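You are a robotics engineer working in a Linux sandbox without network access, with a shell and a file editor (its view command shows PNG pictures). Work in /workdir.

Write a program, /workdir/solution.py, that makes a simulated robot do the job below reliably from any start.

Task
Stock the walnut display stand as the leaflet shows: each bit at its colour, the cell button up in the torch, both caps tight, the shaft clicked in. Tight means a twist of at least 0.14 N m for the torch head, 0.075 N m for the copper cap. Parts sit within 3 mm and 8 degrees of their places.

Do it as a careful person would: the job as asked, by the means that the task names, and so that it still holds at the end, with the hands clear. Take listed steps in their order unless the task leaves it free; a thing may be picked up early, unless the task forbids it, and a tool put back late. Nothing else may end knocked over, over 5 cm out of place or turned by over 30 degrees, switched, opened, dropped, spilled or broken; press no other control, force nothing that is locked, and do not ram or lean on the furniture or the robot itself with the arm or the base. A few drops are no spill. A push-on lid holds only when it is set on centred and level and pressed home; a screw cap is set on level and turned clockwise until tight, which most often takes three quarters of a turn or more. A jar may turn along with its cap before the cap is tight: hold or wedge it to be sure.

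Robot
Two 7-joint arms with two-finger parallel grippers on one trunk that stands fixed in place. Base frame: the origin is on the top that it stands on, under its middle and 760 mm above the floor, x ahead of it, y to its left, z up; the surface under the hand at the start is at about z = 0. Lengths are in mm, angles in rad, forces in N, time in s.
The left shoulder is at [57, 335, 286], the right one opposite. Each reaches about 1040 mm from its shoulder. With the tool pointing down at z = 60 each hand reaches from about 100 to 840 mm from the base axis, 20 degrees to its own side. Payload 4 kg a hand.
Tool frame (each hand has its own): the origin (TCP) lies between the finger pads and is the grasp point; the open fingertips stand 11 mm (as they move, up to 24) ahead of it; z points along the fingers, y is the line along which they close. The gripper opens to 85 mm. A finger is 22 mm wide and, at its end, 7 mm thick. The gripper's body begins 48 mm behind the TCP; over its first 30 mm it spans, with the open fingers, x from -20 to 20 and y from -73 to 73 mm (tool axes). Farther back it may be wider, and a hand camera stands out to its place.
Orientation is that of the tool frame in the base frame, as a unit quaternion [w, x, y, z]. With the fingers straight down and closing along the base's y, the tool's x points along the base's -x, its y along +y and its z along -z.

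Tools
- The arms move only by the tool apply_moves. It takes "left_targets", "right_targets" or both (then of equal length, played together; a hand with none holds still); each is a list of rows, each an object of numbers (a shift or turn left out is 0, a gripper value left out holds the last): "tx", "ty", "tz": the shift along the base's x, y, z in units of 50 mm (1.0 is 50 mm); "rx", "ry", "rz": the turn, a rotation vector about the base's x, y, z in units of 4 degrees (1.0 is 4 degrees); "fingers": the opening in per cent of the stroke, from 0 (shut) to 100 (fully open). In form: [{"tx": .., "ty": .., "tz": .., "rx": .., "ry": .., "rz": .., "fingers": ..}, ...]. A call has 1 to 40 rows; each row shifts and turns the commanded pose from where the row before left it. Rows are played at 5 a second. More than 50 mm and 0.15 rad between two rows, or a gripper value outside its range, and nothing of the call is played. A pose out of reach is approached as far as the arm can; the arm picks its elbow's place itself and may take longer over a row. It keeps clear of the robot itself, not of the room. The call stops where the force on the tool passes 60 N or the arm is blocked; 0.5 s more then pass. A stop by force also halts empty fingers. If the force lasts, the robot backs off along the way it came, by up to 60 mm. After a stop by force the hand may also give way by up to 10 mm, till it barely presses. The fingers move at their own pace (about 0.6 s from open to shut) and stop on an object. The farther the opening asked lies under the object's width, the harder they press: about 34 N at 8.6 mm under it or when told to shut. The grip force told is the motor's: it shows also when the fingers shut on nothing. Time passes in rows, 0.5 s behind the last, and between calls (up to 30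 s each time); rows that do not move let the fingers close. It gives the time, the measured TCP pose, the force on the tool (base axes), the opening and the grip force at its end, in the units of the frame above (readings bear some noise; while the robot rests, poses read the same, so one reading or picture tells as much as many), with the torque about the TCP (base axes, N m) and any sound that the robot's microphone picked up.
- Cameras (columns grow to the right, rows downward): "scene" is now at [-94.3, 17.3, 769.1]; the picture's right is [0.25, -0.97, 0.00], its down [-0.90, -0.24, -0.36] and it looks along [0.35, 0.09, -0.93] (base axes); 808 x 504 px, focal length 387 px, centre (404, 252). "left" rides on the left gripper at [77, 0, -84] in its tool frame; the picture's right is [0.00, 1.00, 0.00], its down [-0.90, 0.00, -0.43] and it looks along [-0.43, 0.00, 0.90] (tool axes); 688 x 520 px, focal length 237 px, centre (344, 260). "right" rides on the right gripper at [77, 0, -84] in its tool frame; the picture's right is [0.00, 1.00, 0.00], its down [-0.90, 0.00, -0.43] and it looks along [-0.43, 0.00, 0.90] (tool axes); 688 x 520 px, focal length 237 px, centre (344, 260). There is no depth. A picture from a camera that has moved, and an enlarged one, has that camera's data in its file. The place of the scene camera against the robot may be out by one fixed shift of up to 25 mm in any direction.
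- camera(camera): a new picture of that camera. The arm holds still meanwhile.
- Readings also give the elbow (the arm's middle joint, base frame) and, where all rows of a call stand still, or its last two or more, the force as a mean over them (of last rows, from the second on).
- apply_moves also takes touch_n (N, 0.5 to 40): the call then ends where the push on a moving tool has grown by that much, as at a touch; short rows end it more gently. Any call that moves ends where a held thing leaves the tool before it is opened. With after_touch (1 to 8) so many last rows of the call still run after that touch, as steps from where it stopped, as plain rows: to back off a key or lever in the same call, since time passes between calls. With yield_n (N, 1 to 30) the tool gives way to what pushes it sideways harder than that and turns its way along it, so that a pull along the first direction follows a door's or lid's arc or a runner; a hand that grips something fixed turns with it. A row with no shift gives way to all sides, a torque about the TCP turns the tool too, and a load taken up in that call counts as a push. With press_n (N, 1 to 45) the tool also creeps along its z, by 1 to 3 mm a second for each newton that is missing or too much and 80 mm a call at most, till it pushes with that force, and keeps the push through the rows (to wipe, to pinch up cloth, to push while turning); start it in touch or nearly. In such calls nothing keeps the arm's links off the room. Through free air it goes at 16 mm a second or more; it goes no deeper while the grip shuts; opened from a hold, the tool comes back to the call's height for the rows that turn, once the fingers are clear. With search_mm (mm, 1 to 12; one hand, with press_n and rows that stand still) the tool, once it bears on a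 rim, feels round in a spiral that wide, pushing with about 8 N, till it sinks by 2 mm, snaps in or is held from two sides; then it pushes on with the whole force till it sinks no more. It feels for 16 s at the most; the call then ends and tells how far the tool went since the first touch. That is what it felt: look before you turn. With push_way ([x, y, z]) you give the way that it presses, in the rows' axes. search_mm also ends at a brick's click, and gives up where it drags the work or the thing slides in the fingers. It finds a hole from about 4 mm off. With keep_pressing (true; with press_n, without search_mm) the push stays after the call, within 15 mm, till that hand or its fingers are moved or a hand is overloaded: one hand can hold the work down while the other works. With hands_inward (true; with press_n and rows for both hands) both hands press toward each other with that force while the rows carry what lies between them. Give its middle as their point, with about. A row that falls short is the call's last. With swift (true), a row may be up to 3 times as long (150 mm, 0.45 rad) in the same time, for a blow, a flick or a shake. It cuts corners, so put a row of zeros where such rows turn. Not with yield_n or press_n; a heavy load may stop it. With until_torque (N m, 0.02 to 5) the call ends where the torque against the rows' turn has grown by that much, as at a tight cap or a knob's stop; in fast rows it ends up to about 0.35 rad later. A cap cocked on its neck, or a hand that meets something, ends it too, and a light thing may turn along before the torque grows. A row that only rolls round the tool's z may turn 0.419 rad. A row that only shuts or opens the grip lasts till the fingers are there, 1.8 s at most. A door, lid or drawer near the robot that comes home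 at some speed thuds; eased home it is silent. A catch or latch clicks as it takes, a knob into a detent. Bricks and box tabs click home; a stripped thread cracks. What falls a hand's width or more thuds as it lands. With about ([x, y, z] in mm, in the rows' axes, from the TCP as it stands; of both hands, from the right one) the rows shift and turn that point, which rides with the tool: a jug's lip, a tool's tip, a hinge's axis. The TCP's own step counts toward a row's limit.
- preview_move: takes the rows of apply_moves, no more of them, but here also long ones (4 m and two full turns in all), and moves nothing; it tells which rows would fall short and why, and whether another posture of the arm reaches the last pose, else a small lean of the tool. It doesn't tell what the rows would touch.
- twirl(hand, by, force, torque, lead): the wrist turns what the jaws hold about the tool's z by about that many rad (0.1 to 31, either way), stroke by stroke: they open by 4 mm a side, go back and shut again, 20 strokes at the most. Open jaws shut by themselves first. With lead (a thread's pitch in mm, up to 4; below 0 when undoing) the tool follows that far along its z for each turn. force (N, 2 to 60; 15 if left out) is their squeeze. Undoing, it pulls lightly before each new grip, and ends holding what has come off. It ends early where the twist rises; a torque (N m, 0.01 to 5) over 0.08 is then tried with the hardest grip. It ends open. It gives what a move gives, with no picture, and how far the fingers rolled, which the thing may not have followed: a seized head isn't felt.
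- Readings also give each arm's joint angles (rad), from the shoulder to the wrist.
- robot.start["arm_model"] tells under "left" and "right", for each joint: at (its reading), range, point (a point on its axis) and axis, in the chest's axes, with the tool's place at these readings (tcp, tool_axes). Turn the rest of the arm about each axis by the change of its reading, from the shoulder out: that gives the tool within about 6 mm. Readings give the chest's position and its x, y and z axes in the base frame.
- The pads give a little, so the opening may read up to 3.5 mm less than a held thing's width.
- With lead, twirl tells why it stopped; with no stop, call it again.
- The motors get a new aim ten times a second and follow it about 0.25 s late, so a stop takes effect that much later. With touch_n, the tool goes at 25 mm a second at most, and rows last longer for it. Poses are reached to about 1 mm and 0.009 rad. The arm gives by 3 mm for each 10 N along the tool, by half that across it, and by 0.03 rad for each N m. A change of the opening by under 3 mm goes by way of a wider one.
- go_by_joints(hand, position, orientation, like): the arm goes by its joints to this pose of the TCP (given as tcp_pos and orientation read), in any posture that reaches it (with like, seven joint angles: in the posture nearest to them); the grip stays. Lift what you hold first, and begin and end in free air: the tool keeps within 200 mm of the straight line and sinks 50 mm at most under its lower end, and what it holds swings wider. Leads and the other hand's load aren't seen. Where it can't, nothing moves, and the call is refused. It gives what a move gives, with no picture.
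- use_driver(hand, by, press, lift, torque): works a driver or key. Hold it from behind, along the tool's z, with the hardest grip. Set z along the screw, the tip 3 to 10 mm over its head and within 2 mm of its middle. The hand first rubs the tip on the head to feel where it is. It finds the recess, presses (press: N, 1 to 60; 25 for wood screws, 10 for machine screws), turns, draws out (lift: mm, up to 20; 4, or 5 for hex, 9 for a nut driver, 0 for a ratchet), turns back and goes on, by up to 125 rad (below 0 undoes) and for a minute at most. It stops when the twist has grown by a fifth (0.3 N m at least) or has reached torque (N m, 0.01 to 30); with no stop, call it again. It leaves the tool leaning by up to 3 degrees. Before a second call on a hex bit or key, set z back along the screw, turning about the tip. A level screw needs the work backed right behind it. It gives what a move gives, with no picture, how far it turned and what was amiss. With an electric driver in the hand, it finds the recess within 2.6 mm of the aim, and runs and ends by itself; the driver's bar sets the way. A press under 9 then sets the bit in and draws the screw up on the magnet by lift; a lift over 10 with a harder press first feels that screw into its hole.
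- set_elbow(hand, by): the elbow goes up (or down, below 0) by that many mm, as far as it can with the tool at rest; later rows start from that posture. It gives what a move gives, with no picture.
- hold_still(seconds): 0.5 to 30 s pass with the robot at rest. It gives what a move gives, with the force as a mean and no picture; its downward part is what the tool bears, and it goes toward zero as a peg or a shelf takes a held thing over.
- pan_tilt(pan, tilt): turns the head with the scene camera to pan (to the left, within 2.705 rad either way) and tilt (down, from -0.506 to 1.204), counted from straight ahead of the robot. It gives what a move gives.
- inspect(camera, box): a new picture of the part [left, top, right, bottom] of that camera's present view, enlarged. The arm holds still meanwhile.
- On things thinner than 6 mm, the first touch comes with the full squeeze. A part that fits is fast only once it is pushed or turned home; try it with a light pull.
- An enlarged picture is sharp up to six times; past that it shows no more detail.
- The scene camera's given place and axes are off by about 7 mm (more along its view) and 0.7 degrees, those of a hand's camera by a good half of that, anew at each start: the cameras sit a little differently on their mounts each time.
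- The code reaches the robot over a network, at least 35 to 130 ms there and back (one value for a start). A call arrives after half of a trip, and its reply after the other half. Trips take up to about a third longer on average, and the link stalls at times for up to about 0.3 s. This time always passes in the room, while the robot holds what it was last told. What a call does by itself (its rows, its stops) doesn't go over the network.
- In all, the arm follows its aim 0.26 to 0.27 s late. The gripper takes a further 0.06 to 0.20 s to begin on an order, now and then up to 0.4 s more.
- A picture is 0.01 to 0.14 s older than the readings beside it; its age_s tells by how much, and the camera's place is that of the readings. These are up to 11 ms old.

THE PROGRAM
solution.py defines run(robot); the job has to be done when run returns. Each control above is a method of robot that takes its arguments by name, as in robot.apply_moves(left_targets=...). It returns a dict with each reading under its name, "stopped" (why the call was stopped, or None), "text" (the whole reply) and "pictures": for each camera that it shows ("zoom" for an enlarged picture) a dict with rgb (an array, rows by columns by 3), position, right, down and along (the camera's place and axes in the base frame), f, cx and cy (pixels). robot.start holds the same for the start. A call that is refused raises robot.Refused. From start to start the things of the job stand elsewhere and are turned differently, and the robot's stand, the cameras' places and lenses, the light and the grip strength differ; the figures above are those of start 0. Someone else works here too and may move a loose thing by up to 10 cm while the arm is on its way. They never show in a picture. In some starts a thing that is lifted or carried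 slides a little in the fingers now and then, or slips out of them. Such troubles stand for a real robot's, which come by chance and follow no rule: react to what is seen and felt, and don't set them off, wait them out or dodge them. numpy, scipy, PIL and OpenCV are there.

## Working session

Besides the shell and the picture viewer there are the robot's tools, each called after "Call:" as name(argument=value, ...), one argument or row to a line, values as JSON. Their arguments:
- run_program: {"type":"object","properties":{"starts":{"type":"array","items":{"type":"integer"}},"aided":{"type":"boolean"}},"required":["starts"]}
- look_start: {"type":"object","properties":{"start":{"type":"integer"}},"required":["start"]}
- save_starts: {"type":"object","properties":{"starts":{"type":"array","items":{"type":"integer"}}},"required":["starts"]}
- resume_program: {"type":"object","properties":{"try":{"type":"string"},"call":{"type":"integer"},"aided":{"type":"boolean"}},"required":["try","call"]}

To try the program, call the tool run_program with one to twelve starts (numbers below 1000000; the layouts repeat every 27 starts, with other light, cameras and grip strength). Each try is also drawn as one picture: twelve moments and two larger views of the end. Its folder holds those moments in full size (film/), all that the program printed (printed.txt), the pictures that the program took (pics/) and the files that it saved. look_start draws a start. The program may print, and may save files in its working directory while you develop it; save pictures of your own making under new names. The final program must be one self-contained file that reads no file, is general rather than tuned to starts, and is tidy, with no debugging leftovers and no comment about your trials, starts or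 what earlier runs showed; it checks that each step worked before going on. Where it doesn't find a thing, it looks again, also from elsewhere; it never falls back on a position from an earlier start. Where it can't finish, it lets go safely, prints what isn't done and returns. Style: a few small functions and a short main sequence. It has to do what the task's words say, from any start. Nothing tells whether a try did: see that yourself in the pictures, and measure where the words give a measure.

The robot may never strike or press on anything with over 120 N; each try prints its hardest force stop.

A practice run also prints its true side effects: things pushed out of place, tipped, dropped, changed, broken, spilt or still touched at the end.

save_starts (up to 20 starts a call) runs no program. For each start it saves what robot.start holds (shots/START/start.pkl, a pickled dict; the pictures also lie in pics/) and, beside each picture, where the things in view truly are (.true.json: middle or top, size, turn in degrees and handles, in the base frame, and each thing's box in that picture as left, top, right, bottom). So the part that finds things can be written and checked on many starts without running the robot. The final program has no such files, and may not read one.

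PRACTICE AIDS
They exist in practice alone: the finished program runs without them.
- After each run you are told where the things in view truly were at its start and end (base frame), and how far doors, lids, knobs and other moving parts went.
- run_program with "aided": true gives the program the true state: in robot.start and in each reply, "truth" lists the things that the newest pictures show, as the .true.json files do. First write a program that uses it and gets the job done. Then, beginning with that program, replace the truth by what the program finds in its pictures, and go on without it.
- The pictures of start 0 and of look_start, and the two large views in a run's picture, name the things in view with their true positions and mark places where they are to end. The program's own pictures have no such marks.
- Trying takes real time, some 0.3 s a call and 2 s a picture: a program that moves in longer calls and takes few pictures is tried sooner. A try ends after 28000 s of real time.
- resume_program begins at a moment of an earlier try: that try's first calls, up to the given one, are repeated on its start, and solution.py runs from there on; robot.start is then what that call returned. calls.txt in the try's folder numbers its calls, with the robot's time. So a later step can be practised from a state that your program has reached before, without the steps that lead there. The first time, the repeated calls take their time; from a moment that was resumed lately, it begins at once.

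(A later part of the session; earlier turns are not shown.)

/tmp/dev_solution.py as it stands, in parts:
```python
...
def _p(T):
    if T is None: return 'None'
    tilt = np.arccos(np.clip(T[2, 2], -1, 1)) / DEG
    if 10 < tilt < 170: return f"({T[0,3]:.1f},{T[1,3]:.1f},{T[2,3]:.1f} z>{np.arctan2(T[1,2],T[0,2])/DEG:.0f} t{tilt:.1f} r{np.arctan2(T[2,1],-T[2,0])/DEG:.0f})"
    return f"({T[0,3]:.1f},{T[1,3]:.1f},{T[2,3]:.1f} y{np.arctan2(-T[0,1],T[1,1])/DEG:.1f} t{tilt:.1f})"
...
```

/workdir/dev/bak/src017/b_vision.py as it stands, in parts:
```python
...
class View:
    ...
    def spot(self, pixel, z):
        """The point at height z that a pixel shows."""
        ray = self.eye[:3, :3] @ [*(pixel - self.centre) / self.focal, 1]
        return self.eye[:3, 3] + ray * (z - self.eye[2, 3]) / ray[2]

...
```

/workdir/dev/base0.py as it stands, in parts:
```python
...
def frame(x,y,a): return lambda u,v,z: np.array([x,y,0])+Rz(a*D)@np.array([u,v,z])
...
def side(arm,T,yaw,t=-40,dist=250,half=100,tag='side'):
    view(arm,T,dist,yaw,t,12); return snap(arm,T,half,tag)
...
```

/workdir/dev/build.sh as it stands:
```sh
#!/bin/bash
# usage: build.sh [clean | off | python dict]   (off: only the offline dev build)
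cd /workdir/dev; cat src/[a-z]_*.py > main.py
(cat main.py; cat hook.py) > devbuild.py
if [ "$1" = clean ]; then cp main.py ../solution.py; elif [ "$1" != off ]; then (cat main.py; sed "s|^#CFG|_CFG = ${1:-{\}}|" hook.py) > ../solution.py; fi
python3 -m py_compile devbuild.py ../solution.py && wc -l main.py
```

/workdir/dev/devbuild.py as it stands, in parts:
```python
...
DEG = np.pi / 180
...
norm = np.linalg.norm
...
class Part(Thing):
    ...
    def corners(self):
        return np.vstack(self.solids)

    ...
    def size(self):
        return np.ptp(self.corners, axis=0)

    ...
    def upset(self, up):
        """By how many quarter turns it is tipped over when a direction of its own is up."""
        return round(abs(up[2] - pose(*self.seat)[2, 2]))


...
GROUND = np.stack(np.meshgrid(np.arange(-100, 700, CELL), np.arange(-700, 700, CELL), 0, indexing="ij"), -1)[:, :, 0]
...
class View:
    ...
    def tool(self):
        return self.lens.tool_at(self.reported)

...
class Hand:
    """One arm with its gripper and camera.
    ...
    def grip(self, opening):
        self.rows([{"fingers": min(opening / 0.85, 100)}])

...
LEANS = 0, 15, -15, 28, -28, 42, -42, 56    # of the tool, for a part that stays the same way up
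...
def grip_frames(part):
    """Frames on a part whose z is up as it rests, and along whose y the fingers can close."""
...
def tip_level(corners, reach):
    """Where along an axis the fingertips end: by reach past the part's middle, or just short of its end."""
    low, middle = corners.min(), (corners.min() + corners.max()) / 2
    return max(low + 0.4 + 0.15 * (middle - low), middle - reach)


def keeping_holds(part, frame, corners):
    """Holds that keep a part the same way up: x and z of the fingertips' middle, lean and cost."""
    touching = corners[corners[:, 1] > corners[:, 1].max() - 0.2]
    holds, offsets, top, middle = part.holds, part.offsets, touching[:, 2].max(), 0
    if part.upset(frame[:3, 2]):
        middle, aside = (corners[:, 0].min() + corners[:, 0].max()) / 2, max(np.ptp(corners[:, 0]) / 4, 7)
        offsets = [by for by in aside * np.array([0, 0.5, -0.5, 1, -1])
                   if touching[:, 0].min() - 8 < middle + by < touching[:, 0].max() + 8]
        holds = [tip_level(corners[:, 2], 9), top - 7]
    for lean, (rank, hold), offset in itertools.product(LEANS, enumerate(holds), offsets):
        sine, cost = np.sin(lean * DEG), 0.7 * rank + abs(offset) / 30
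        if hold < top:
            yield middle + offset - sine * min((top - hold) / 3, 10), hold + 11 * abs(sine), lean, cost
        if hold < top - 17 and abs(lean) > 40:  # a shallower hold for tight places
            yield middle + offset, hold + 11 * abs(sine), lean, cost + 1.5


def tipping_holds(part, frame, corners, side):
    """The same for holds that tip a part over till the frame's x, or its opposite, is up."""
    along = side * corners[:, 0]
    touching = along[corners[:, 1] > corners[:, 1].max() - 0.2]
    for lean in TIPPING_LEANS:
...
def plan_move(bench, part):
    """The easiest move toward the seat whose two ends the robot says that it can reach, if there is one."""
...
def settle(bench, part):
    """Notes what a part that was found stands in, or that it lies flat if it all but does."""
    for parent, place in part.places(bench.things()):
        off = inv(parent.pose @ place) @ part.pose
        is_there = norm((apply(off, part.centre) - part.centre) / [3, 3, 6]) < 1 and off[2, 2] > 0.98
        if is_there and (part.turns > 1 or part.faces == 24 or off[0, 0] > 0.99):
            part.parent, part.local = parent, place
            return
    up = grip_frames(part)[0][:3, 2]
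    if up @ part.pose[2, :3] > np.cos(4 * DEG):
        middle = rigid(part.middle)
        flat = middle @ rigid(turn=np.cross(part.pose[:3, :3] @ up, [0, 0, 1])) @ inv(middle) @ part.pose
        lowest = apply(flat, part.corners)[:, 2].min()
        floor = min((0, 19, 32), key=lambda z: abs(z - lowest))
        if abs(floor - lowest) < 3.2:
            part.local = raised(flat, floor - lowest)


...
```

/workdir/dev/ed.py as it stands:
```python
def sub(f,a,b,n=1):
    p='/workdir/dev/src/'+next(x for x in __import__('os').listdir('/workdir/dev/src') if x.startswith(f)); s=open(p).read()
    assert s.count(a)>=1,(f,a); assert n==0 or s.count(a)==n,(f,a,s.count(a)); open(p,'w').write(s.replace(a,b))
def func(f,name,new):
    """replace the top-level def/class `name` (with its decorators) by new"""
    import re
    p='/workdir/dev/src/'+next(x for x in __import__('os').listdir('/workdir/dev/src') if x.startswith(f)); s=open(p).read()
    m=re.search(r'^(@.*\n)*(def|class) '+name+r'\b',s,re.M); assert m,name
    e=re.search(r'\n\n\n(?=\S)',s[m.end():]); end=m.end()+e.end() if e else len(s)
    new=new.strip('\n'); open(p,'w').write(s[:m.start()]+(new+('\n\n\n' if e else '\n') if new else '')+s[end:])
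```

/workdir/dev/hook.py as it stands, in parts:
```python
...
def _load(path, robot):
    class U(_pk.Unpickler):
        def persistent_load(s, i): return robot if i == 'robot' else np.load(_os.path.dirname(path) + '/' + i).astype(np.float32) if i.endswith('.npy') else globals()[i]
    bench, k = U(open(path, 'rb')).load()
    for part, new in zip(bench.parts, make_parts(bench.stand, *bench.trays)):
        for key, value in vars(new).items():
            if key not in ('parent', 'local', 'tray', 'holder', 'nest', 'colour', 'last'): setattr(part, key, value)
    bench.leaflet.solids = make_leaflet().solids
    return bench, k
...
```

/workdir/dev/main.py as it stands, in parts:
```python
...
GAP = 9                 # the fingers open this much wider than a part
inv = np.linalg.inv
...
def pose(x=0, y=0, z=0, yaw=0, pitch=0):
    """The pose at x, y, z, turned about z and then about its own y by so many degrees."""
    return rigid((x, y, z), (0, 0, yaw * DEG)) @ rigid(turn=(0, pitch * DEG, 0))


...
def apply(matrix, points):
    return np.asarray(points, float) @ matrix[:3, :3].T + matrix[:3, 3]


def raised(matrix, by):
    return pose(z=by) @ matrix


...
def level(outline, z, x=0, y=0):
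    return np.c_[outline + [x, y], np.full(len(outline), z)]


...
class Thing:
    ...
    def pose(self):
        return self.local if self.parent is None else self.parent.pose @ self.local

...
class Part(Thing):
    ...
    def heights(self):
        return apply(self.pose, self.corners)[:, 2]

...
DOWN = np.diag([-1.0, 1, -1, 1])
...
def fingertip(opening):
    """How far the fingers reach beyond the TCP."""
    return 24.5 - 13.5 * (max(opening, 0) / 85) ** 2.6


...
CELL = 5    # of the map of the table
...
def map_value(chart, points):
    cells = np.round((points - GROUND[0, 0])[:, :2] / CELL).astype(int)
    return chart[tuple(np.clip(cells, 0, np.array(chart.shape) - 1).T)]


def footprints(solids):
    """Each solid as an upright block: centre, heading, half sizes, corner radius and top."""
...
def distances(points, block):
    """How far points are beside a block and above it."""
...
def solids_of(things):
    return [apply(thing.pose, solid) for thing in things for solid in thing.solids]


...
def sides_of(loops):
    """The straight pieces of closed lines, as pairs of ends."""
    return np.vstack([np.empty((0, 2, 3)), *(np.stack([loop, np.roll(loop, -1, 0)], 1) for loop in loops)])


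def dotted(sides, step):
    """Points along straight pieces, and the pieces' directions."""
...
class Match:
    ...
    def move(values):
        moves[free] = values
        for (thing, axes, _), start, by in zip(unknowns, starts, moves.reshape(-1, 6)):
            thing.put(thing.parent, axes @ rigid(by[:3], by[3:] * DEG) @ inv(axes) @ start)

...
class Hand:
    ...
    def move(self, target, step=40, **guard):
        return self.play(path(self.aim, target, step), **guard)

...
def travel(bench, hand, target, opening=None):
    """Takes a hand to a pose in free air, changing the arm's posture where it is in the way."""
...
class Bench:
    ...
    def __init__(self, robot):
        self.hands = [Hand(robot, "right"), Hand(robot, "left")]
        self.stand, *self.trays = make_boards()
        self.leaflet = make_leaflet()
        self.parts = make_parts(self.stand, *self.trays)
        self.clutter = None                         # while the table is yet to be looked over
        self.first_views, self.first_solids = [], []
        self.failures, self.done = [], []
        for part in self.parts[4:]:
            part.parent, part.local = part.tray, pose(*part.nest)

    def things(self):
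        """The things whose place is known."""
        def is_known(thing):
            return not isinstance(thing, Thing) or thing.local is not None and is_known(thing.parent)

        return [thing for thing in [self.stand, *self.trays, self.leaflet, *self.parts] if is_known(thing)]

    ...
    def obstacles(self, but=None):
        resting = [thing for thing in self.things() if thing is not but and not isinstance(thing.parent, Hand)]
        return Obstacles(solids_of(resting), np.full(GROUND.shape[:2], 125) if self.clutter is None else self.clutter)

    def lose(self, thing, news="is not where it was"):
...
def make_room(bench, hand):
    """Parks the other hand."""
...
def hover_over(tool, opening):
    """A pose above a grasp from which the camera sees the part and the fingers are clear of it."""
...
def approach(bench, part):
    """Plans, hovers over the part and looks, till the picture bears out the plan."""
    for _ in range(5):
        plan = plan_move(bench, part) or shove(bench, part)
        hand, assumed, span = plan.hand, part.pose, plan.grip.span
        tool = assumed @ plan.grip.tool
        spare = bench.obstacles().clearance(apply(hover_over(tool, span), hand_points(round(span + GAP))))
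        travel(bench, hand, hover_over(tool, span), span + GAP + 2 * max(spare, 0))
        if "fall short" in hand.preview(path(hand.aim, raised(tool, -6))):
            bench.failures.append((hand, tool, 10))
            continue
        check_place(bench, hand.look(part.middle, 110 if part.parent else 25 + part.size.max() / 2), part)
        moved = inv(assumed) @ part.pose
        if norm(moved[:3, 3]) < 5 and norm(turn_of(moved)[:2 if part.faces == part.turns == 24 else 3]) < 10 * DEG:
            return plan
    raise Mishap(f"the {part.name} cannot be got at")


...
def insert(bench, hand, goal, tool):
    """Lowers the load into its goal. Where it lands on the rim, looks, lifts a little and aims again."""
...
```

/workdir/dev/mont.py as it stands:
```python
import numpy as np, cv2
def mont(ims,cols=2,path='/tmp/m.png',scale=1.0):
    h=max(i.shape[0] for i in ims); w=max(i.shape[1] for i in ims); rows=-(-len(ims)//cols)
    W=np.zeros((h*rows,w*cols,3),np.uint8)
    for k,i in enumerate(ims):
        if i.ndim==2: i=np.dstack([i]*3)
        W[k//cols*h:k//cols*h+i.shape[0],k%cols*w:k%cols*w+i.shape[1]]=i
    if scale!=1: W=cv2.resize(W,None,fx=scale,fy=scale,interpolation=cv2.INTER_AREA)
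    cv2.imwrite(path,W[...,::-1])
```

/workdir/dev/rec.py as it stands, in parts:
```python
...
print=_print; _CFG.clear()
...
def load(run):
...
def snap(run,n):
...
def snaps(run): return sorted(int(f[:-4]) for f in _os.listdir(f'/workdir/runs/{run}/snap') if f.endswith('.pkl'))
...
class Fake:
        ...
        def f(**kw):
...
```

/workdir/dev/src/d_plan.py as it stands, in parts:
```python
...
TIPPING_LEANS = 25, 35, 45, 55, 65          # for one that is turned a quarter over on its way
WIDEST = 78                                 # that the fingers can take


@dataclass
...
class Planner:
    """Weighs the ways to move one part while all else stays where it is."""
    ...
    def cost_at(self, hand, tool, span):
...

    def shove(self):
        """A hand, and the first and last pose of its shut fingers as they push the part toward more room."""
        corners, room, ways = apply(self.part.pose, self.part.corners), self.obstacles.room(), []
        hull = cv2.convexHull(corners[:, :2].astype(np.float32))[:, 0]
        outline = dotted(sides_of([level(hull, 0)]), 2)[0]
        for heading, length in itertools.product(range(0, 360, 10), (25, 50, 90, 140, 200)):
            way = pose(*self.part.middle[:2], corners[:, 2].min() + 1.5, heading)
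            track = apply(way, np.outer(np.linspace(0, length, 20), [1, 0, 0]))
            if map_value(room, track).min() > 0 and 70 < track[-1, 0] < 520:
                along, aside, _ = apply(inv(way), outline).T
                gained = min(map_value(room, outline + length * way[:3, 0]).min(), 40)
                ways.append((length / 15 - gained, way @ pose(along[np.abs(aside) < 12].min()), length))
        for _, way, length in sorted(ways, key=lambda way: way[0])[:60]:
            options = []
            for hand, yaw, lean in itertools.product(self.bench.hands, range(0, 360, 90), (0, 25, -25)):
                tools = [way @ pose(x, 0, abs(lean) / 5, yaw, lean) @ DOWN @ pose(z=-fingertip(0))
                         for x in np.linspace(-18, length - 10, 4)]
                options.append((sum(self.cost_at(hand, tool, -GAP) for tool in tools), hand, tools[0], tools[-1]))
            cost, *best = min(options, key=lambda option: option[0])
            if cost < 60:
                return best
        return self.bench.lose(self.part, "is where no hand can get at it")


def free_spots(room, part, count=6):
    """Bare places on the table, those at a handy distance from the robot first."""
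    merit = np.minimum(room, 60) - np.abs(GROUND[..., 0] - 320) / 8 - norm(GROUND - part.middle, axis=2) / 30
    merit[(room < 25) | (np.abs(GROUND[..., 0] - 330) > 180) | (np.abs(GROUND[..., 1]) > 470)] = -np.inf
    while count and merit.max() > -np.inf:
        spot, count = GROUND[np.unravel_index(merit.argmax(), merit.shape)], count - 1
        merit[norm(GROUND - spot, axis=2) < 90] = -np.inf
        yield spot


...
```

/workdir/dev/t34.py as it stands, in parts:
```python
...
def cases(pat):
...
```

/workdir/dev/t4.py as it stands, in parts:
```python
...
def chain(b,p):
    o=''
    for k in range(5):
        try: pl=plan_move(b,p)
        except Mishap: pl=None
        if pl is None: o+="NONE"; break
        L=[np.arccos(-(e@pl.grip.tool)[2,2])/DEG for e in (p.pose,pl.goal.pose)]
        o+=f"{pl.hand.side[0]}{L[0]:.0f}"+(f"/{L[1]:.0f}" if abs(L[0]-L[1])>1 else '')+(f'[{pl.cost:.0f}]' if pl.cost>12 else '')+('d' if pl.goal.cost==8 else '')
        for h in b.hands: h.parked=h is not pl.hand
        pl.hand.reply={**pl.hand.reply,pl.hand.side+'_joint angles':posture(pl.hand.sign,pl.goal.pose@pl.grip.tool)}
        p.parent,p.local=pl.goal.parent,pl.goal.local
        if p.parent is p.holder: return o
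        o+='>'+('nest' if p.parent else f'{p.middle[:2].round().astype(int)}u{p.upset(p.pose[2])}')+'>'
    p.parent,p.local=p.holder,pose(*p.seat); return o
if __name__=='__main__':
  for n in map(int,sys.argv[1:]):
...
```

```bash
cd /workdir/dev; ls ../runs/033_start204/snap | grep pkl | sort -n | tr '\n' ' '; grep -n "FORCED\|=====" ../runs/033_start204/log.txt | cut -c1-80; W=170 ./lh 033_start204 190 330 | cut -c1-170 | head -70
```

```text
38.pkl 57.pkl 74.pkl 97.pkl 119.pkl 135.pkl 170.pkl 205.pkl 216.pkl 246.pkl 283.pkl 380.pkl 470.pkl 547.pkl 564.pkl 575.pkl 600.pkl 626.pkl 68:[ 57  126.8] ===== torch barrel
90:[ 74  168.4] ===== driver handle
119:[ 97  203.2] ===== copper capsule
148:[119  234.9] ===== cell
167:[135  259.8] ===== copper cap
208:[170  396.3] ===== torch head
249:[205  537.4] ===== extension shaft
259:[214  548.0] FORCED DROP
604:[547 1583.4] ===== pen
624:[564 1620.4] ===== pry bar
633:[573 1635.8] FORCED DROP
[194 432.6] set_on torch head True off [-0.66 -0.2 0.85]
[197 435.8] refit torch head 0.52 (287.8,89.8,78.4 y-85.4 t0.0)
[201 508.3] l twirl 0 {'by': 24,'torque': 0.21} [288.4,90.7,105.9] F [0.9,-0.5,0.9] o 44.3 j7 2.9 fingers rolled: 16.93 | strokes: 6
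[202 534.4] l twirl 0 {'by': 24,'torque': 0.21} [289.8,91.0,106.0] F [0.0,-0.2,-0.3] o 44.3 j7 1.3 fingers rolled: 1.78 | strokes: 3 | stopped: the twist at the wrist ros
[205 537.4] refit torch head 0.47 (287.9,90.4,74.4 y-85.1 t0.0)
[205 537.4] ===== extension shaft
[207 537.4] plan_move extension shaft left cost 1.9 pick(311.2,197.2,69.4 z>174 t165.0 r180) put(297.8,38.5,137.9 z>-175 t165.0 r180) span 12.0 to driver handle drop 0
[210 540.7] support ['extension shaft'] 0.38
[210 540.7] refit extension shaft 0.36 (307.2,196.8,5.0 y-95.3 t0.0)
[214 548.0] FORCED DROP
[216 551.1] PRINT extension shaft: the extension shaft slipped out of the fingers
[216 551.1] --- survey extension shaft
[228 569.2] slide stand 0.29 (270.0,-13.8,0.0 y-84.5 t0.0)
[228 569.2] leads_for extension shaft [[354,116,6]]
[239 615.6] examine extension shaft 0.49 sup 0.54 views 5 (355.9,147.4,5.6 z>-90 t88.7 r15)
[239 615.6] settle extension shaft None (355.9,147.4,6.0 z>-90 t90.0 r15)
[242 625.4] refit extension shaft 0.56 (355.9,146.8,6.0 z>-89 t90.0 r15)
[242 625.4] refit extension shaft 0.45 (353.3,83.9,6.0 z>90 t90.0 r165)
[242 625.4] refit_loose extension shaft 0.56 (355.9,146.8,6.0 z>-89 t90.0 r15)
[242 625.4] settle extension shaft None (355.9,146.8,6.0 z>-89 t90.0 r15)
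[242 625.4] plan_move none
[246 651.3] PRINT extension shaft: the extension shaft had to be pushed clear
[246 651.3] --- survey extension shaft
[258 671.8] leads_for extension shaft [[353,167,6]]
[269 713.7] examine extension shaft 0.43 sup 0.42 views 5 (361.6,196.7,3.9 z>-105 t87.4 r77)
[269 713.7] settle extension shaft None (361.6,196.7,6.0 z>-105 t90.0 r77)
[272 722.5] refit extension shaft 0.40 (361.0,196.7,6.0 z>-103 t90.0 r77)
[272 722.5] refit extension shaft 0.35 (342.4,135.7,6.0 z>75 t90.0 r103)
[272 722.5] refit_loose extension shaft 0.40 (361.0,196.7,6.0 z>-103 t90.0 r77)
[272 722.5] settle extension shaft None (361.0,196.7,6.0 z>-103 t90.0 r77)
[275 740.1] plan_move extension shaft right cost 27.3 pick(346.6,167.8,23.4 z>-13 t165.0 r-0) put(162.5,-63.0,23.4 z>-167 t165.0 r-0) span 61.4 to None drop 0
[278 745.1] support ['extension shaft'] 0.36
[278 745.1] refit extension shaft 0.40 (356.6,197.2,6.0 z>-104 t90.0 r77)
[278 745.1] refit extension shaft 0.37 (347.2,135.2,6.0 z>78 t90.0 r103)
[278 745.1] refit_loose extension shaft 0.40 (356.6,197.2,6.0 z>-104 t90.0 r77)
[283 756.7] PRINT extension shaft: the extension shaft was missed by the fingers
[283 756.7] --- survey extension shaft
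[295 776.2] slide stand 0.29 (270.1,-13.7,0.0 y-84.6 t0.0)
[295 776.2] leads_for extension shaft [[373,192,6],[575,-329,40]]
[308 815.9] examine extension shaft 0.39 sup 0.42 views 5 (386.6,219.7,3.7 z>-114 t86.5 r-11)
[308 815.9] examine extension shaft 0.46 sup 0.49 views 2 (568.8,-330.0,68.1 z>3 t169.2 r45)
[308 815.9] PRINT Not seen so far: extension shaft
[308 815.9] slide stand 0.29 (270.1,-13.7,0.0 y-84.6 t0.0)
[308 815.9] leads_for extension shaft [[570,-330,47],[316,606,51],[601,-326,61]]
[319 848.7] examine extension shaft 0.39 sup 0.46 views 2 (570.6,-327.9,61.1 z>5 t166.6 r-30)
[319 848.7] examine extension shaft 0.28 sup 0.29 views 2 (318.5,581.0,50.6 z>94 t104.8 r40)
[319 848.7] examine extension shaft 0.28 sup 0.28 views 2 (611.8,-332.3,11.0 z>170 t16.0 r162)
[319 848.7] PRINT Not seen so far: extension shaft
<run_path>.Mishap: the pry bar is where no hand can get at it
During handling of the above exception,another exception occurred:
RuntimeError: too many mishaps
```

```bash
cd /workdir/dev; cat > t59.py <<'E'
# collect benches at the moments where a loose part had no plan: run -> /tmp/hard/*.pkl (snap, pose)
from rec import *
import re,glob
out=[]
for path in sorted(glob.glob('/workdir/runs/0[12]9_start*/log.txt')+glob.glob('/workdir/runs/02[0-8]_start*/log.txt')+glob.glob('/workdir/runs/03[023]_start*/log.txt')):
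    run=path.split('/')[-2]; log=open(path).read().split('\n'); last={}; seen=set()
    for l in log:
        m=re.match(r'\[ *(\d+) .*settle ([a-z ]+) None \(([-\d.]+),([-\d.]+),([-\d.]+) (?:z>([-\d]+) t([\d.]+) r([-\d]+)|y([-\d.]+) t([\d.]+))\)',l)
        if m: last[m[2]]=m
        q=re.match(r'\[ *(\d+) .*plan_move (none|[a-z ]+ (left|right) cost ([\d.]+))',l)
        s=re.match(r'.*===== (.*)',l)
        if s: cur=s[1]
        if q and cur in last and int(last[cur][1])>60:
            m=last.pop(cur); xyz=[float(m[k]) for k in (3,4,5)]
            key=(cur,round(xyz[0]/8),round(xyz[1]/8))
            if key in seen: continue
            seen.add(key)
            P=pose(*xyz,float(m[6]),float(m[7]))@pose(yaw=float(m[8])) if m[6] else pose(*xyz,float(m[9]),0 if float(m[10])<90 else 180)
            out.append((run,int(q[1]),cur,P,q[4]))
for o in out: print(o[0],o[1],o[2],_p(o[3]),o[4])
pickle.dump(out,open('/tmp/cases.pkl','wb'))
E
python3 t59.py > /tmp/cases.txt; wc -l /tmp/cases.txt; grep None /tmp/cases.txt | cut -c1-110; cat /tmp/t4a_old.txt /tmp/t4b_old.txt | wc -l
```

```text
0 /tmp/cases.txt
0Traceback (most recent call last):
  File "/workdir/dev/t59.py", line 20, in <module>
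    for o in out: print(o[0],o[1],o[2],_p(o[3]),o[4])
                                       ^^
NameError: name '_p' is not defined. Did you mean: 'np'?
```

```bash
cd /workdir/dev; sed -i 's/^import re,glob/import re,glob; from rec import _p/' t59.py; python3 t59.py > /tmp/cases.txt; wc -l /tmp/cases.txt; grep None /tmp/cases.txt | cut -c1-110; cat /tmp/t4a_old.txt /tmp/t4b_old.txt | wc -l; ps aux | grep t4.py | head -3
```

```text
169 /tmp/cases.txt
024_start98 469 bit rail (195.6,120.6,45.6 y-85.3 t180.0) None
026_start151 117 copper capsule (131.7,-363.3,0.0 y64.9 t0.0) None
026_start154 486 token (164.5,-343.2,23.0 z>-178 t90.3 r10) None
026_start154 602 token (163.5,-343.8,23.3 z>-179 t90.7 r65) None
033_start196 350 pry bar (293.1,-137.1,3.0 z>-176 t90.0 r-90) None
033_start196 384 pry bar (313.0,-134.6,4.8 z>-177 t89.7 r-64) None
033_start196 480 pry bar (237.7,-138.8,7.3 z>2 t91.8 r-118) None
033_start196 506 pry bar (338.2,-135.4,4.1 z>-179 t88.4 r-64) None
033_start197 429 yellow bit (248.4,191.6,3.2 z>0 t90.0 r-30) None
033_start197 470 yellow bit (227.5,190.4,3.7 z>4 t90.0 r-60) None
033_start197 578 yellow bit (209.4,183.9,3.9 z>9 t91.6 r-86) None
033_start203 351 pry bar (347.6,-329.9,16.5 z>90 t90.1 r93) None
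033_start203 381 pry bar (348.1,-330.0,16.0 z>90 t89.9 r89) None
033_start204 242 extension shaft (355.9,146.8,6.0 z>-89 t90.0 r15) None
033_start204 600 pry bar (316.8,-154.0,25.6 z>-137 t89.5 r-112) None
0
agent     5740  0.0  0.0   4320  2672 ?        S    16:25   0:00 grep t4.py
```

```bash
cd /workdir/dev; cp devbuild.py devbuild031.py; python3 - <<'E'
from ed import *
func('d','keeping_holds','''
def keeping_holds(part, frame, corners):
    """Holds that keep a part the same way up: x and z of the fingertips' middle, lean and cost."""
    sides = [corners[across > across.max() - 0.2] for across in (corners[:, 1], -corners[:, 1])]
    top, is_upset = min(side[:, 2].max() for side in sides), part.upset(frame[:3, 2])
    holds, offsets, middle = part.holds, part.offsets, 0
    if is_upset:
        middle, aside = (corners[:, 0].min() + corners[:, 0].max()) / 2, max(np.ptp(corners[:, 0]) / 4, 7)
        offsets = [by for by in aside * np.array([0, 0.5, -0.5, 1, -1, 1.9, -1.9][:7 if aside > 10 else 5])
                   if all(side[:, 0].min() - 8 < middle + by < side[:, 0].max() + 8 for side in sides)]
        holds = [tip_level(corners[:, 2], 9), top - 7]
    for lean, (rank, hold), offset in itertools.product(LEANS, enumerate(holds), offsets):
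        sine, cosine, cost = np.sin(lean * DEG), np.cos(lean * DEG), 0.7 * rank + abs(offset) / 30
        back = abs(sine) * min((top - hold) / 3, 10)
        if is_upset and lean:                   # a pad's lowest corner comes close to a low part
            back = max(back, 11 * cosine - 0.3 * (top - hold) * cosine / abs(sine))
        if hold < top:
            yield middle + offset - np.sign(lean) * back, hold + 11 * abs(sine), lean, cost
        if hold < top - 17 and abs(lean) > 40:  # a shallower hold for tight places
            yield middle + offset, hold + 11 * abs(sine), lean, cost + 1.5
''')
sub('e','''    up = grip_frames(part)[0][:3, 2]
    if up @ part.pose[2, :3] > np.cos(4 * DEG):
''','''    up = grip_frames(part)[0][:3, 2]
    is_level = part.faces == 2 and abs(part.pose[2, part.size.argmax()]) < 4 * DEG  # its roll is hard to tell
    if up @ part.pose[2, :3] > np.cos((30 if is_level else 4) * DEG):
''')
E
./build.sh off; cat > t60.py <<'E'
# plans for the collected loose cases: t60.py [none|all] [step offset]
from rec import *
import rec
from rec import _p
rec.make_room=lambda b,h: None
Hand.can_reach=lambda s,t,o=85: True
def case(c):
    run,n,name,P,cost=c
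    b=snap(run,max(s for s in snaps(run) if s<=n)); p=next(q for q in b.parts if q.name==name)
    for s in sorted((s for s in snaps(run) if s<=n),reverse=True):
        if b.clutter is None: b.clutter=snap(run,s).clutter
    if b.clutter is None: b.clutter=np.zeros(GROUND.shape[:2])
    b.failures=[]; p.parent,p.local=None,P; 
    for h in b.hands: h.load=None
    b.clutter=b.clutter*(norm((GROUND-p.middle)[...,:2],axis=2)>p.size.max()/2+10)
    settle(b,p); return b,p
def chain(b,p):
    o=''
    for k in range(5):
        pl=plan_move(b,p)
        if pl is None: return o+"NONE"
        L=[np.arccos(np.clip(-(e@pl.grip.tool)[2,2],-1,1))/DEG for e in (p.pose,pl.goal.pose)]
        o+=f"{pl.hand.side[0]}{L[0]:.0f}"+(f"/{L[1]:.0f}" if abs(L[0]-L[1])>1 else '')+f'[{pl.cost:.0f}]s{pl.grip.span:.0f}z{pl.grip.tool[2,3]:.0f}'+('d' if pl.goal.cost==8 else '')
        for h in b.hands: h.parked=h is not pl.hand
        p.parent,p.local=pl.goal.parent,pl.goal.local
        if p.parent is p.holder: return o
        o+='>'+('nest' if p.parent else f'u{p.upset(p.pose[2])}')+'>'
    return o
cases=pickle.load(open('/tmp/cases.pkl','rb'))
if __name__=='__main__':
  for c in [c for c in cases if c[4] is None] if sys.argv[1]=='none' else cases[int(sys.argv[3])::int(sys.argv[2])]:
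    try: b,p=case(c)
    except Exception as e: print(c[0],c[1],repr(e)[:80]); continue
    t=time.time(); print(c[0],c[1],p.name,_p(p.pose),c[4],chain(b,p),round(time.time()-t),flush=True)
E
timeout 550 python3 t60.py none | cut -c1-170
```

```text
2133 main.py
024_start98 469 bit rail (195.6,120.6,48.0 y-85.3 t180.0) None l35/55[87]s20z-12>u1>l25/65[31]s20z28>u0>r0[8]s20z34 41
026_start151 117 copper capsule (131.7,-363.3,0.0 y64.9 t0.0) None r56[29]s17z48d 8
026_start154 486 token (164.5,-343.2,23.0 z>-178 t90.3 r10) None r56/66[77]s4z2>nest>r56/4[38]s4z2 1
026_start154 602 token (163.5,-343.8,23.3 z>-179 t90.7 r65) None r56/16[36]s4z2 0
033_start196 350 pry bar (293.1,-137.1,3.0 z>-176 t90.0 r-90) None NONE 15
033_start196 384 pry bar (313.0,-134.5,3.1 z>-177 t90.0 r-89) None NONE 14
033_start196 480 pry bar (237.7,-139.2,3.3 z>2 t90.1 r-91) None l1/0[41]s16z98>u1>l45[18]s16z60 16
033_start196 506 pry bar (338.2,-135.1,3.1 z>-179 t89.9 r-89) None NONE 15
033_start197 429 yellow bit (248.4,191.6,3.2 z>0 t90.0 r-30) None NONE 76
033_start197 470 yellow bit (227.5,190.4,3.7 z>4 t90.0 r-60) None NONE 71
033_start197 578 yellow bit (209.4,183.9,3.9 z>9 t91.6 r-86) None NONE 51
033_start203 351 pry bar (347.6,-329.9,16.5 z>90 t90.1 r93) None NONE 9
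033_start203 381 pry bar (348.1,-330.0,16.0 z>90 t89.9 r89) None NONE 10
033_start204 242 extension shaft (355.9,146.8,6.0 z>-89 t90.0 r15) None NONE 16
033_start204 600 pry bar (316.8,-154.0,25.6 z>-137 t89.5 r-112) None l26/15[33]s16z6>u1>l35/55[13]s16z69 13
```

```bash
cd /workdir/dev; cat x_tray.py; for r in 034 035 036 037; do echo == $r; grep -v "slide\|preview" ../runs/${r}_start197/log.txt | cut -c1-210 | grep "press_n\|touch_n\|tray" | head -8; done; cat /tmp/t4a_old.txt /tmp/t4b_old.txt | wc -l
```

```text
def experiment(bench):
  for tray, hand, spot, opening, press, way in ((bench.trays[1], bench.hands[1], (-25, 45), 0, 4, (0, 25, 0)), (bench.trays[1], bench.hands[1], (-25, 42), 40, 4, (0, -25, 0)),
                                         (bench.trays[1], bench.hands[1], (-25, 42), 40, 10, (0, 25, 0)), (bench.trays[0], bench.hands[0], (5, -40), 0, 7, (0, -20, 0))):
    make_room(bench, hand); ob = bench.obstacles()
    ts = [tray.pose @ pose(spot[0] + dx, spot[1] + dy, 19 + 5, a) @ DOWN @ pose(z=-fingertip(opening)) for a in range(0, 360, 30) for dx in (-10, 0, 10) for dy in (-5, 0, 5)]
    start = min(ts, key=lambda t: strain(hand, t) + ob.crowding(t, opening)); c = ob.crowding(start, opening)
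    if c > 1e3: print('no room'); continue
    travel(bench, hand, hover_over(start, opening), opening)
    hand.move(start, 5, touch_n=4); hand.move(raised(start, -12), 1.5, touch_n=4); press < 10 and hand.move(raised(hand.aim, -press * 0.5))
    a, f = _p(tray.pose), hand.reading('ft_force')
    hand.move(rigid(way) @ hand.aim, 2.5, **({'press_n': 6} if press == 10 else {})); g = hand.reading('ft_force')
    hand.move(hover_over(hand.aim, opening), 15)
    v = look_down(bench, tray.pose[:3, 3]); find_board([v], tray, bench.riders(tray)); print(opening, press, round(c), f, g, a, _p(tray.pose))
== 034
[ 62  142.3]    l apply 19 {'touch_n': 4} [256.7, 367.0, 126.9] F [-0.9, -0.4, 0.2] o 0.0 j7 3.1 left hand out of reach, approached as far as the arm can: row 1 (row 1: joint 4, 7 at its end (1 is at the should
[ 63  143.9]    l apply 40 {'touch_n': 12} [258.0, 366.1, 121.0] F [0.3, -0.6, 0.5] o 0.0 j7 3.1 left hand out of reach, approached as far as the arm can: row 5 (row 5: joint 4, 7 at its end (1 is at the should
== 035
[ 59  139.0]    l apply 19 {'touch_n': 4} [285.8, 367.3, 32.3] F [-0.2, 0.3, 0.1] o 0.0 j7 0.1 
[ 60  142.3]    l apply 13 {'touch_n': 12} [286.4, 348.3, 32.4] F [0.4, -0.1, 0.5] o 0.0 j7 -0.0 
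== 036
[ 59  143.6]    l apply 16 {'touch_n': 4} [308.7, 292.5, 49.4] F [-0.1, 0.3, 0.2] o 0.0 j7 -2.4 
[ 60  145.4]    l apply 9 {'touch_n': 4} [308.0, 292.8, 42.9] F [-0.3, -0.1, 1.0] o 0.0 j7 -2.4 stopped in row 6 (left hand): TOUCH
[ 64  152.3] find_board grey tray 0.47 (258.1,275.3,0.0 y-88.0 t0.0) 2.4s
[ 66  167.2]    l apply 16 {'touch_n': 4} [303.5, 311.0, 46.1] F [-0.7, -0.5, -0.2] o 40.4 j7 1.9 
[ 67  168.7]    l apply 8 {'touch_n': 4} [303.7, 311.2, 41.6] F [0.1, -0.1, 0.6] o 40.4 j7 1.9 stopped in row 5 (left hand): TOUCH
[ 73  185.9] find_board grey tray 0.37 (257.9,275.1,0.0 y-88.1 t0.0) 2.3s
[ 77  202.5]    l apply 16 {'touch_n': 4} [302.9, 311.5, 46.2] F [-0.3, -0.7, 0.3] o 40.7 j7 2.4 
[ 78  204.6]    l apply 8 {'touch_n': 10} [303.2, 312.1, 41.4] F [0.1, 0.3, 1.0] o 40.7 j7 2.4 stopped in row 8 (left hand): TOUCH
== 037
[ 59  142.4]    l apply 16 {'touch_n': 4} [306.9, 291.6, 49.8] F [0.0, 0.4, 0.1] o 0.0 j7 -2.4 
[ 60  144.2]    l apply 9 {'touch_n': 4} [307.4, 291.9, 42.9] F [-0.4, -0.5, 1.2] o 0.0 j7 -2.4 stopped in row 6 (left hand): TOUCH
[ 65  151.0] find_board grey tray 0.49 (259.8,290.9,0.0 y-86.7 t0.0) 1.6s
[ 67  164.2]    l apply 16 {'touch_n': 4} [305.6, 329.3, 46.8] F [1.2, 1.0, -1.0] o 40.0 j7 1.5 
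[ 68  166.2]    l apply 9 {'touch_n': 4} [305.2, 328.5, 41.4] F [-0.7, -0.1, 0.4] o 40.0 j7 1.4 stopped in row 7 (left hand): TOUCH
[ 75  182.0] find_board grey tray 0.40 (257.5,280.8,0.0 y-89.1 t0.0) 2.0s
[ 77  192.3]    l apply 16 {'touch_n': 4} [303.0, 315.7, 45.3] F [0.6, -0.3, -0.7] o 40.4 j7 2.4 
[ 78  193.9]    l apply 8 {'touch_n': 4} [303.9, 317.1, 41.4] F [0.3, 0.6, 1.0] o 40.4 j7 2.4 stopped in row 5 (left hand): TOUCH
27
```

```bash
cd /workdir/dev; python3 - <<'E'
from ed import *
s=open('src/d_plan.py').read()
a=s.index('    def shove(self):'); b=s.index('\n\ndef free_spots')
s=s[:a]+'''    def stroke(self, way, length, leans=(0,), asides=(0,)):
        """How shut fingertips best go along a way's x: the cost, the hand and its first and last pose."""
        options = []
        for hand, yaw, lean, aside in itertools.product(self.bench.hands, range(0, 360, 90), leans, asides):
            cost, tools = abs(aside), [way @ pose(x, aside, abs(lean) / 5, yaw, lean) @ DOWN @ pose(z=-fingertip(0))
                                       for x in np.linspace(0, length, 4)]
            for tool in tools:
                cost = cost if cost == np.inf else cost + self.cost_at(hand, tool, -GAP)
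            options.append((cost, hand, tools[0], tools[-1]))
        return min(options, key=lambda option: option[0])

    def shove(self):
        """The stroke that pushes the part to where it has more room, if there is one."""
        corners, room, ways = apply(self.part.pose, self.part.corners), np.minimum(self.obstacles.room(), 40), []
        hull = cv2.convexHull(corners[:, :2].astype(np.float32))[:, 0]
        outline = dotted(sides_of([level(hull, 0)]), 2)[0]
        for heading, length in itertools.product(range(0, 360, 10), (25, 50, 90, 140, 200)):
            way = pose(*self.part.middle[:2], corners[:, 2].min() + 1.5, heading)
            track = apply(way, np.outer(np.linspace(0, length, 20), [1, 0, 0]))
            before, after = map_value(room, outline), map_value(room, outline + length * way[:3, 0])
            if map_value(room, track).min() > 0 and 70 < track[-1, 0] < 520 and after.mean() > before.mean() + 5:
                along, aside, _ = apply(inv(way), outline).T
                start = way @ pose(along[np.abs(aside) < 12].min() - 18)
                ways.append((length / 15 - (after.min() + after.mean()) / 2, start, length + 8))
        strokes = (self.stroke(*way[1:], (0, 25, -25), (0, 8, -8)) for way in sorted(ways, key=lambda way: way[0])[:60])
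        return next((stroke for cost, *stroke in strokes if cost < 60), None)

    def drag(self, tray):
        """The stroke over a tray that draws it away from the part, if it is close by and has room to go."""
        half, corners = tray.solids[0].max(0), apply(inv(tray.pose) @ self.part.pose, self.part.corners)
        gaps = np.abs(corners[:, :2]) - half[:2]
        axis = gaps.mean(0).argmax()
        way = tray.pose @ pose(z=half[2] + 5, yaw=90 * axis + 180 * (corners[:, axis].mean() > 0))
        ahead = level(np.mgrid[15:DRAG + 10:5, -half[1 - axis]:half[1 - axis]:5].reshape(2, -1).T, 0, half[axis])
        if not (gaps[:, axis].mean() > 0 and gaps.max(1).min() < 30
                and map_value(self.obstacles.room(), apply(way, ahead)).min() > 0):
            return None
        spots = itertools.product(range(0, 61, 15), range(-60, 61, 15))
        strokes = (self.stroke(way @ pose(*spot), DRAG) for spot in sorted(spots, key=lambda spot: abs(spot[1])))
        return next((stroke for cost, *stroke in strokes if cost < 8), None)
'''+s[b:]
s=s.replace('''WIDEST = 78                                 # that the fingers can take
''','''WIDEST = 78                                 # that the fingers can take
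DRAG = 40                                   # how far a tray may be drawn aside
''')
open('src/d_plan.py','w').write(s)
func('e','shove','''
def draw_aside(bench, tray, hand, start, end):
    """Presses lightly on a tray with the fingertips and takes it along."""
    make_room(bench, hand)
    travel(bench, hand, hover_over(start, 0), 0)
    if not hand.move(start, 5, touch_n=4) and hand.move(raised(start, -10), 1.5, touch_n=4):
        hand.move(raised(hand.aim, -3))
        hand.move(end @ inv(start) @ hand.aim, 2.5, touch_n=15)
        bench.drawn.append(tray)
    hand.move(hover_over(hand.aim, 0), 15)
    bench.failures.append((hand, start, 20))
    bench.lose(tray, "had to be drawn aside")


def set_free(bench, part):
    """Makes room round a part that the fingers cannot get at: moves a tray a little, or else the part."""
    planner = Planner(bench, part)
    for tray in bench.trays:
        stroke = tray in bench.things() and tray not in bench.drawn and planner.drag(tray)
        if stroke:
            draw_aside(bench, tray, *stroke)
    hand, start, end = planner.shove() or bench.lose(part, "is where no hand can get at it")
    make_room(bench, hand)
    travel(bench, hand, hover_over(start, 0), 0)
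    hand.move(start, 5, touch_n=4) or hand.move(end, 5, touch_n=10)
    hand.move(hover_over(hand.aim, 0), 15)
    bench.failures.append((hand, start, 20))
    bench.lose(part, "had to be pushed clear")
''')
sub('e','or shove(bench, part)','or set_free(bench, part)')
sub('e','self.failures, self.done = [], []','self.failures, self.drawn, self.done = [], [], []')
h=open('hook.py').read()
if 'drawn' not in h: open('hook.py','w').write(h.replace("    bench.leaflet.solids =","    bench.drawn = getattr(bench, 'drawn', [])\n    bench.leaflet.solids ="))
E
./build.sh off; cat > t61.py <<'E'
from t60 import *
from rec import _p
for c in [c for c in cases if c[4] is None and c[0][:3]=='033']:
    b,p=case(c); t=time.time(); pl=Planner(b,p); f=lambda s: s and (s[0].side,_p(s[1]),(s[2]-s[1])[:2,3].round())
    print(c[0],c[1],p.name,p.middle.round(),[f(pl.drag(t)) for t in b.trays],f(pl.shove()),round(time.time()-t),flush=True)
E
timeout 550 python3 t61.py | cut -c1-250
```

```text
2170 main.py
033_start196 350 pry bar [ 243. -141.    3.] [None, None] ('left', '(309.6,-148.6,26.0 y90.0 t180.0)', array([-148.,    0.])) 1
033_start196 384 pry bar [ 263. -137.    3.] [None, None] ('left', '(329.4,-145.2,26.0 y90.0 t180.0)', array([-148.,    0.])) 0
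033_start196 480 pry bar [ 288. -137.    3.] [None, None] ('left', '(355.9,-145.1,26.0 y90.0 t180.0)', array([-208.,    0.])) 0
033_start196 506 pry bar [ 288. -136.    3.] [None, None] ('left', '(354.4,-144.3,26.0 y90.0 t180.0)', array([-208.,    0.])) 0
033_start197 429 yellow bit [273. 192.   3.] [None, None] None 1
033_start197 470 yellow bit [252. 192.   4.] [None, None] None 1
033_start197 578 yellow bit [234. 188.   3.] [None, None] None 1
033_start203 351 pry bar [ 348. -280.   16.] [None, None] None 0
033_start203 381 pry bar [ 348. -280.   16.] [None, None] None 0
033_start204 242 extension shaft [356. 116.   6.] [None, None] None 0
033_start204 600 pry bar [ 280. -188.   26.] [None, None] None 0
```

```bash
cd /workdir/dev; cat > t62.py <<'E'
from t60 import *
from rec import _p
ims=[]
for c in [c for c in cases if c[4] is None and (c[0][-3:],c[1]) in (('196',350),('197',429),('204',242))]:
    b,p=case(c); pl=Planner(b,p); room=pl.obstacles.room()
    im=np.dstack([np.clip(room*5,0,255)]*3).astype(np.uint8); im[b.clutter>0]=(0,0,255)
    im=cv2.resize(im,None,fx=4,fy=4,interpolation=cv2.INTER_NEAREST)
    for t in b.things():
        for s in solids_of([t]):
            q=((s-GROUND[0,0])[:,1::-1]/CELL+.5)*4; cv2.polylines(im,[cv2.convexHull(q.astype(np.int32))],True,(0,255,0) if t is p else (255,200,0),1)
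    ims.append(im[::-1,::-1][80:520,100:1020])
cv2.imwrite('/tmp/m.png',np.vstack(ims))
E
python3 t62.py
```

```text
(no output)
```

View /tmp/m.png

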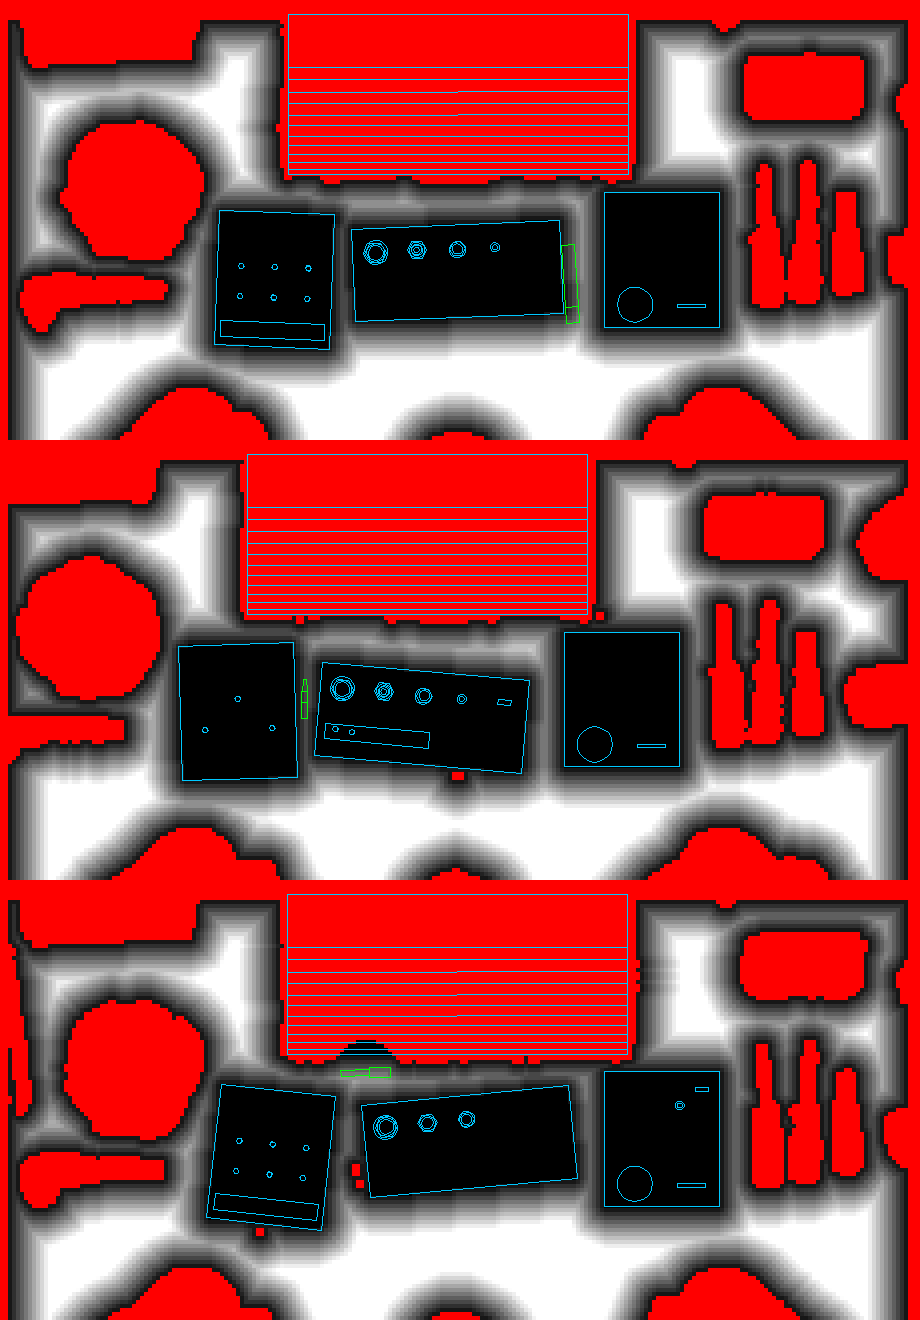

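```bash
cd /workdir/dev; python3 - <<'E'
from ed import *
s=open('src/d_plan.py').read()
a=s.index('    def shove(self):'); b=s.index('\n\ndef free_spots')
s=s[:a]+'''    def shove(self):
        """The stroke that pushes the part to where it has more room, if there is one."""
        outline, room, ways = outline_of(self.part), np.minimum(self.obstacles.room(), 40), []
        for heading, length in itertools.product(range(0, 360, 10), (25, 50, 90, 140, 200)):
            way = pose(*self.part.middle[:2], self.part.heights.min() + 1.5, heading)
            track = apply(way, np.outer(np.linspace(0, length, 20), [1, 0, 0]))
            if map_value(room, track).min() > 0 and 70 < track[-1, 0] < 520:
                along, aside, _ = apply(inv(way), outline).T
                gained = map_value(room, outline + length * way[:3, 0])
                start = way @ pose(along[np.abs(aside) < 12].min() - 18)
                ways.append((length / 15 - (gained.min() + gained.mean()) / 2, start, length + 8))
        strokes = (self.stroke(*way[1:], (0, 25, -25), (0, 8, -8)) for way in sorted(ways, key=lambda way: way[0])[:60])
        return next((stroke for cost, *stroke in strokes if cost < 60), None)

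    def drag(self, tray):
        """The stroke over a tray that draws it away from the part, if it is close by and has room to go."""
        block, rim, outline = footprints(solids_of([tray]))[0], outline_of(tray), outline_of(self.part)
        room, gap, ways = self.obstacles.room(), np.median(distances(outline, block)[0]), []
        for heading, length in itertools.product(range(0, 360, 15), (20, 30, DRAG)) if 0 < gap < 40 else ():
            way = pose(*block[:2], block[-1] + 5, heading)
            gained, moved = np.median(distances(outline - length * way[:3, 0], block)[0]) - gap, rim + length * way[:3, 0]
            if gained > 12 and map_value(room, moved[distances(moved, block)[0] > CELL]).min() > 0:
                ways += [(np.hypot(x - 20, 2 * y) / 20 - gained, way @ pose(x, y), length)
                         for x, y in itertools.product(range(-15, 46, 15), range(-45, 46, 15))]
        strokes = (self.stroke(*way[1:]) for way in sorted(ways, key=lambda way: way[0]))
        return next((stroke for cost, *stroke in strokes if cost < 12), None)


def outline_of(thing):
    """Points round a thing as seen from above, on the table."""
    hull = cv2.convexHull(np.vstack(solids_of([thing]))[:, :2].astype(np.float32))[:, 0]
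    return dotted(sides_of([level(hull, 0)]), 2)[0]
'''+s[b:]
open('src/d_plan.py','w').write(s)
E
./build.sh off; timeout 550 python3 t61.py | cut -c1-250
```

```text
2173 main.py
033_start196 350 pry bar [ 243. -141.    3.] [None, None] ('left', '(309.6,-148.6,26.0 y90.0 t180.0)', array([-148.,    0.])) 1
033_start196 384 pry bar [ 263. -137.    3.] [None, None] ('left', '(329.4,-145.2,26.0 y90.0 t180.0)', array([-148.,    0.])) 0
033_start196 480 pry bar [ 288. -137.    3.] [None, None] ('left', '(355.9,-145.1,26.0 y90.0 t180.0)', array([-208.,    0.])) 0
033_start196 506 pry bar [ 288. -136.    3.] [None, None] ('left', '(354.4,-144.3,26.0 y90.0 t180.0)', array([-208.,    0.])) 0
033_start197 429 yellow bit [273. 192.   3.] [None, None] None 21
033_start197 470 yellow bit [252. 192.   4.] [None, None] None 21
033_start197 578 yellow bit [234. 188.   3.] [None, None] None 24
033_start203 351 pry bar [ 348. -280.   16.] [None, None] None 0
033_start203 381 pry bar [ 348. -280.   16.] [None, None] None 1
033_start204 242 extension shaft [356. 116.   6.] [None, None] ('left', '(357.1,65.8,26.0 y10.0 t180.0)', array([-6., 32.])) 3
033_start204 600 pry bar [ 280. -188.   26.] [None, None] None 0
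```

```bash
cd /workdir/dev; cat > /tmp/x.py <<'E'
import sys; sys.path.insert(0,'/workdir/dev')
from t60 import *
c=[c for c in cases if c[4] is None and (c[0][-3:],c[1])==('197',429)][0]
b,p=case(c); self=Planner(b,p); tray=b.trays[1]
block, rim, outline = footprints(solids_of([tray]))[0], outline_of(tray), outline_of(self.part)
room, gap = self.obstacles.room(), np.median(distances(outline, block)[0]); print(block,gap)
for heading, length in itertools.product(range(60, 180, 15), (20, 30, DRAG)):
    way = pose(*block[:2], block[-1] + 5, heading)
    gained, moved = np.median(distances(outline - length * way[:3, 0], block)[0]) - gap, rim + length * way[:3, 0]
    m=moved[distances(moved, block)[0] > CELL]; r=map_value(room, m)
    print(heading,length,round(gained),r.min(),m[r==0][:2,:2].round().tolist(),round(min(self.stroke(way@pose(x,y),length)[0] for x in (-15,0,15,30,45) for y in (-45,-30,-15,0,15,30,45)),1))
E
python3 /tmp/x.py | head -40
```

```text
[257.92 274.83   0.03  84.    72.     0.    19.  ] 11.576921867354372
60 20 17 9.55 [] 14.9
60 30 25 0.0 [[355.0, 374.0], [354.0, 375.0]] 14.4
60 40 34 0.0 [[360.0, 373.0], [360.0, 375.0]] 13.9
75 20 19 4.775 [] 16.5
75 30 29 0.0 [[348.0, 373.0], [347.0, 375.0]] 16.9
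75 40 38 0.0 [[350.0, 373.0], [350.0, 375.0]] 17.2
90 20 20 4.775 [] 17.3
90 30 30 0.0 [[340.0, 374.0], [340.0, 376.0]] 17.6
90 40 40 0.0 [[340.0, 374.0], [340.0, 376.0]] 18.0
105 20 19 4.775 [] 16.7
105 30 29 0.0 [[331.0, 378.0], [329.0, 378.0]] 17.1
105 40 39 0.0 [[330.0, 379.0], [329.0, 381.0]] 17.4
120 20 18 9.55 [] 16.7
120 30 26 4.775 [] 17.0
120 40 35 0.0 [[320.0, 383.0], [319.0, 384.0]] 17.4
135 20 15 9.55 [] 16.7
135 30 22 9.55 [] 16.9
135 40 29 6.8465 [] 17.2
150 20 11 9.55 [] 16.4
150 30 16 9.55 [] 16.8
150 40 21 9.55 [] 16.9
165 20 6 4.775 [] 15.7
165 30 9 9.55 [] 15.8
165 40 12 9.55 [] 17.3
```

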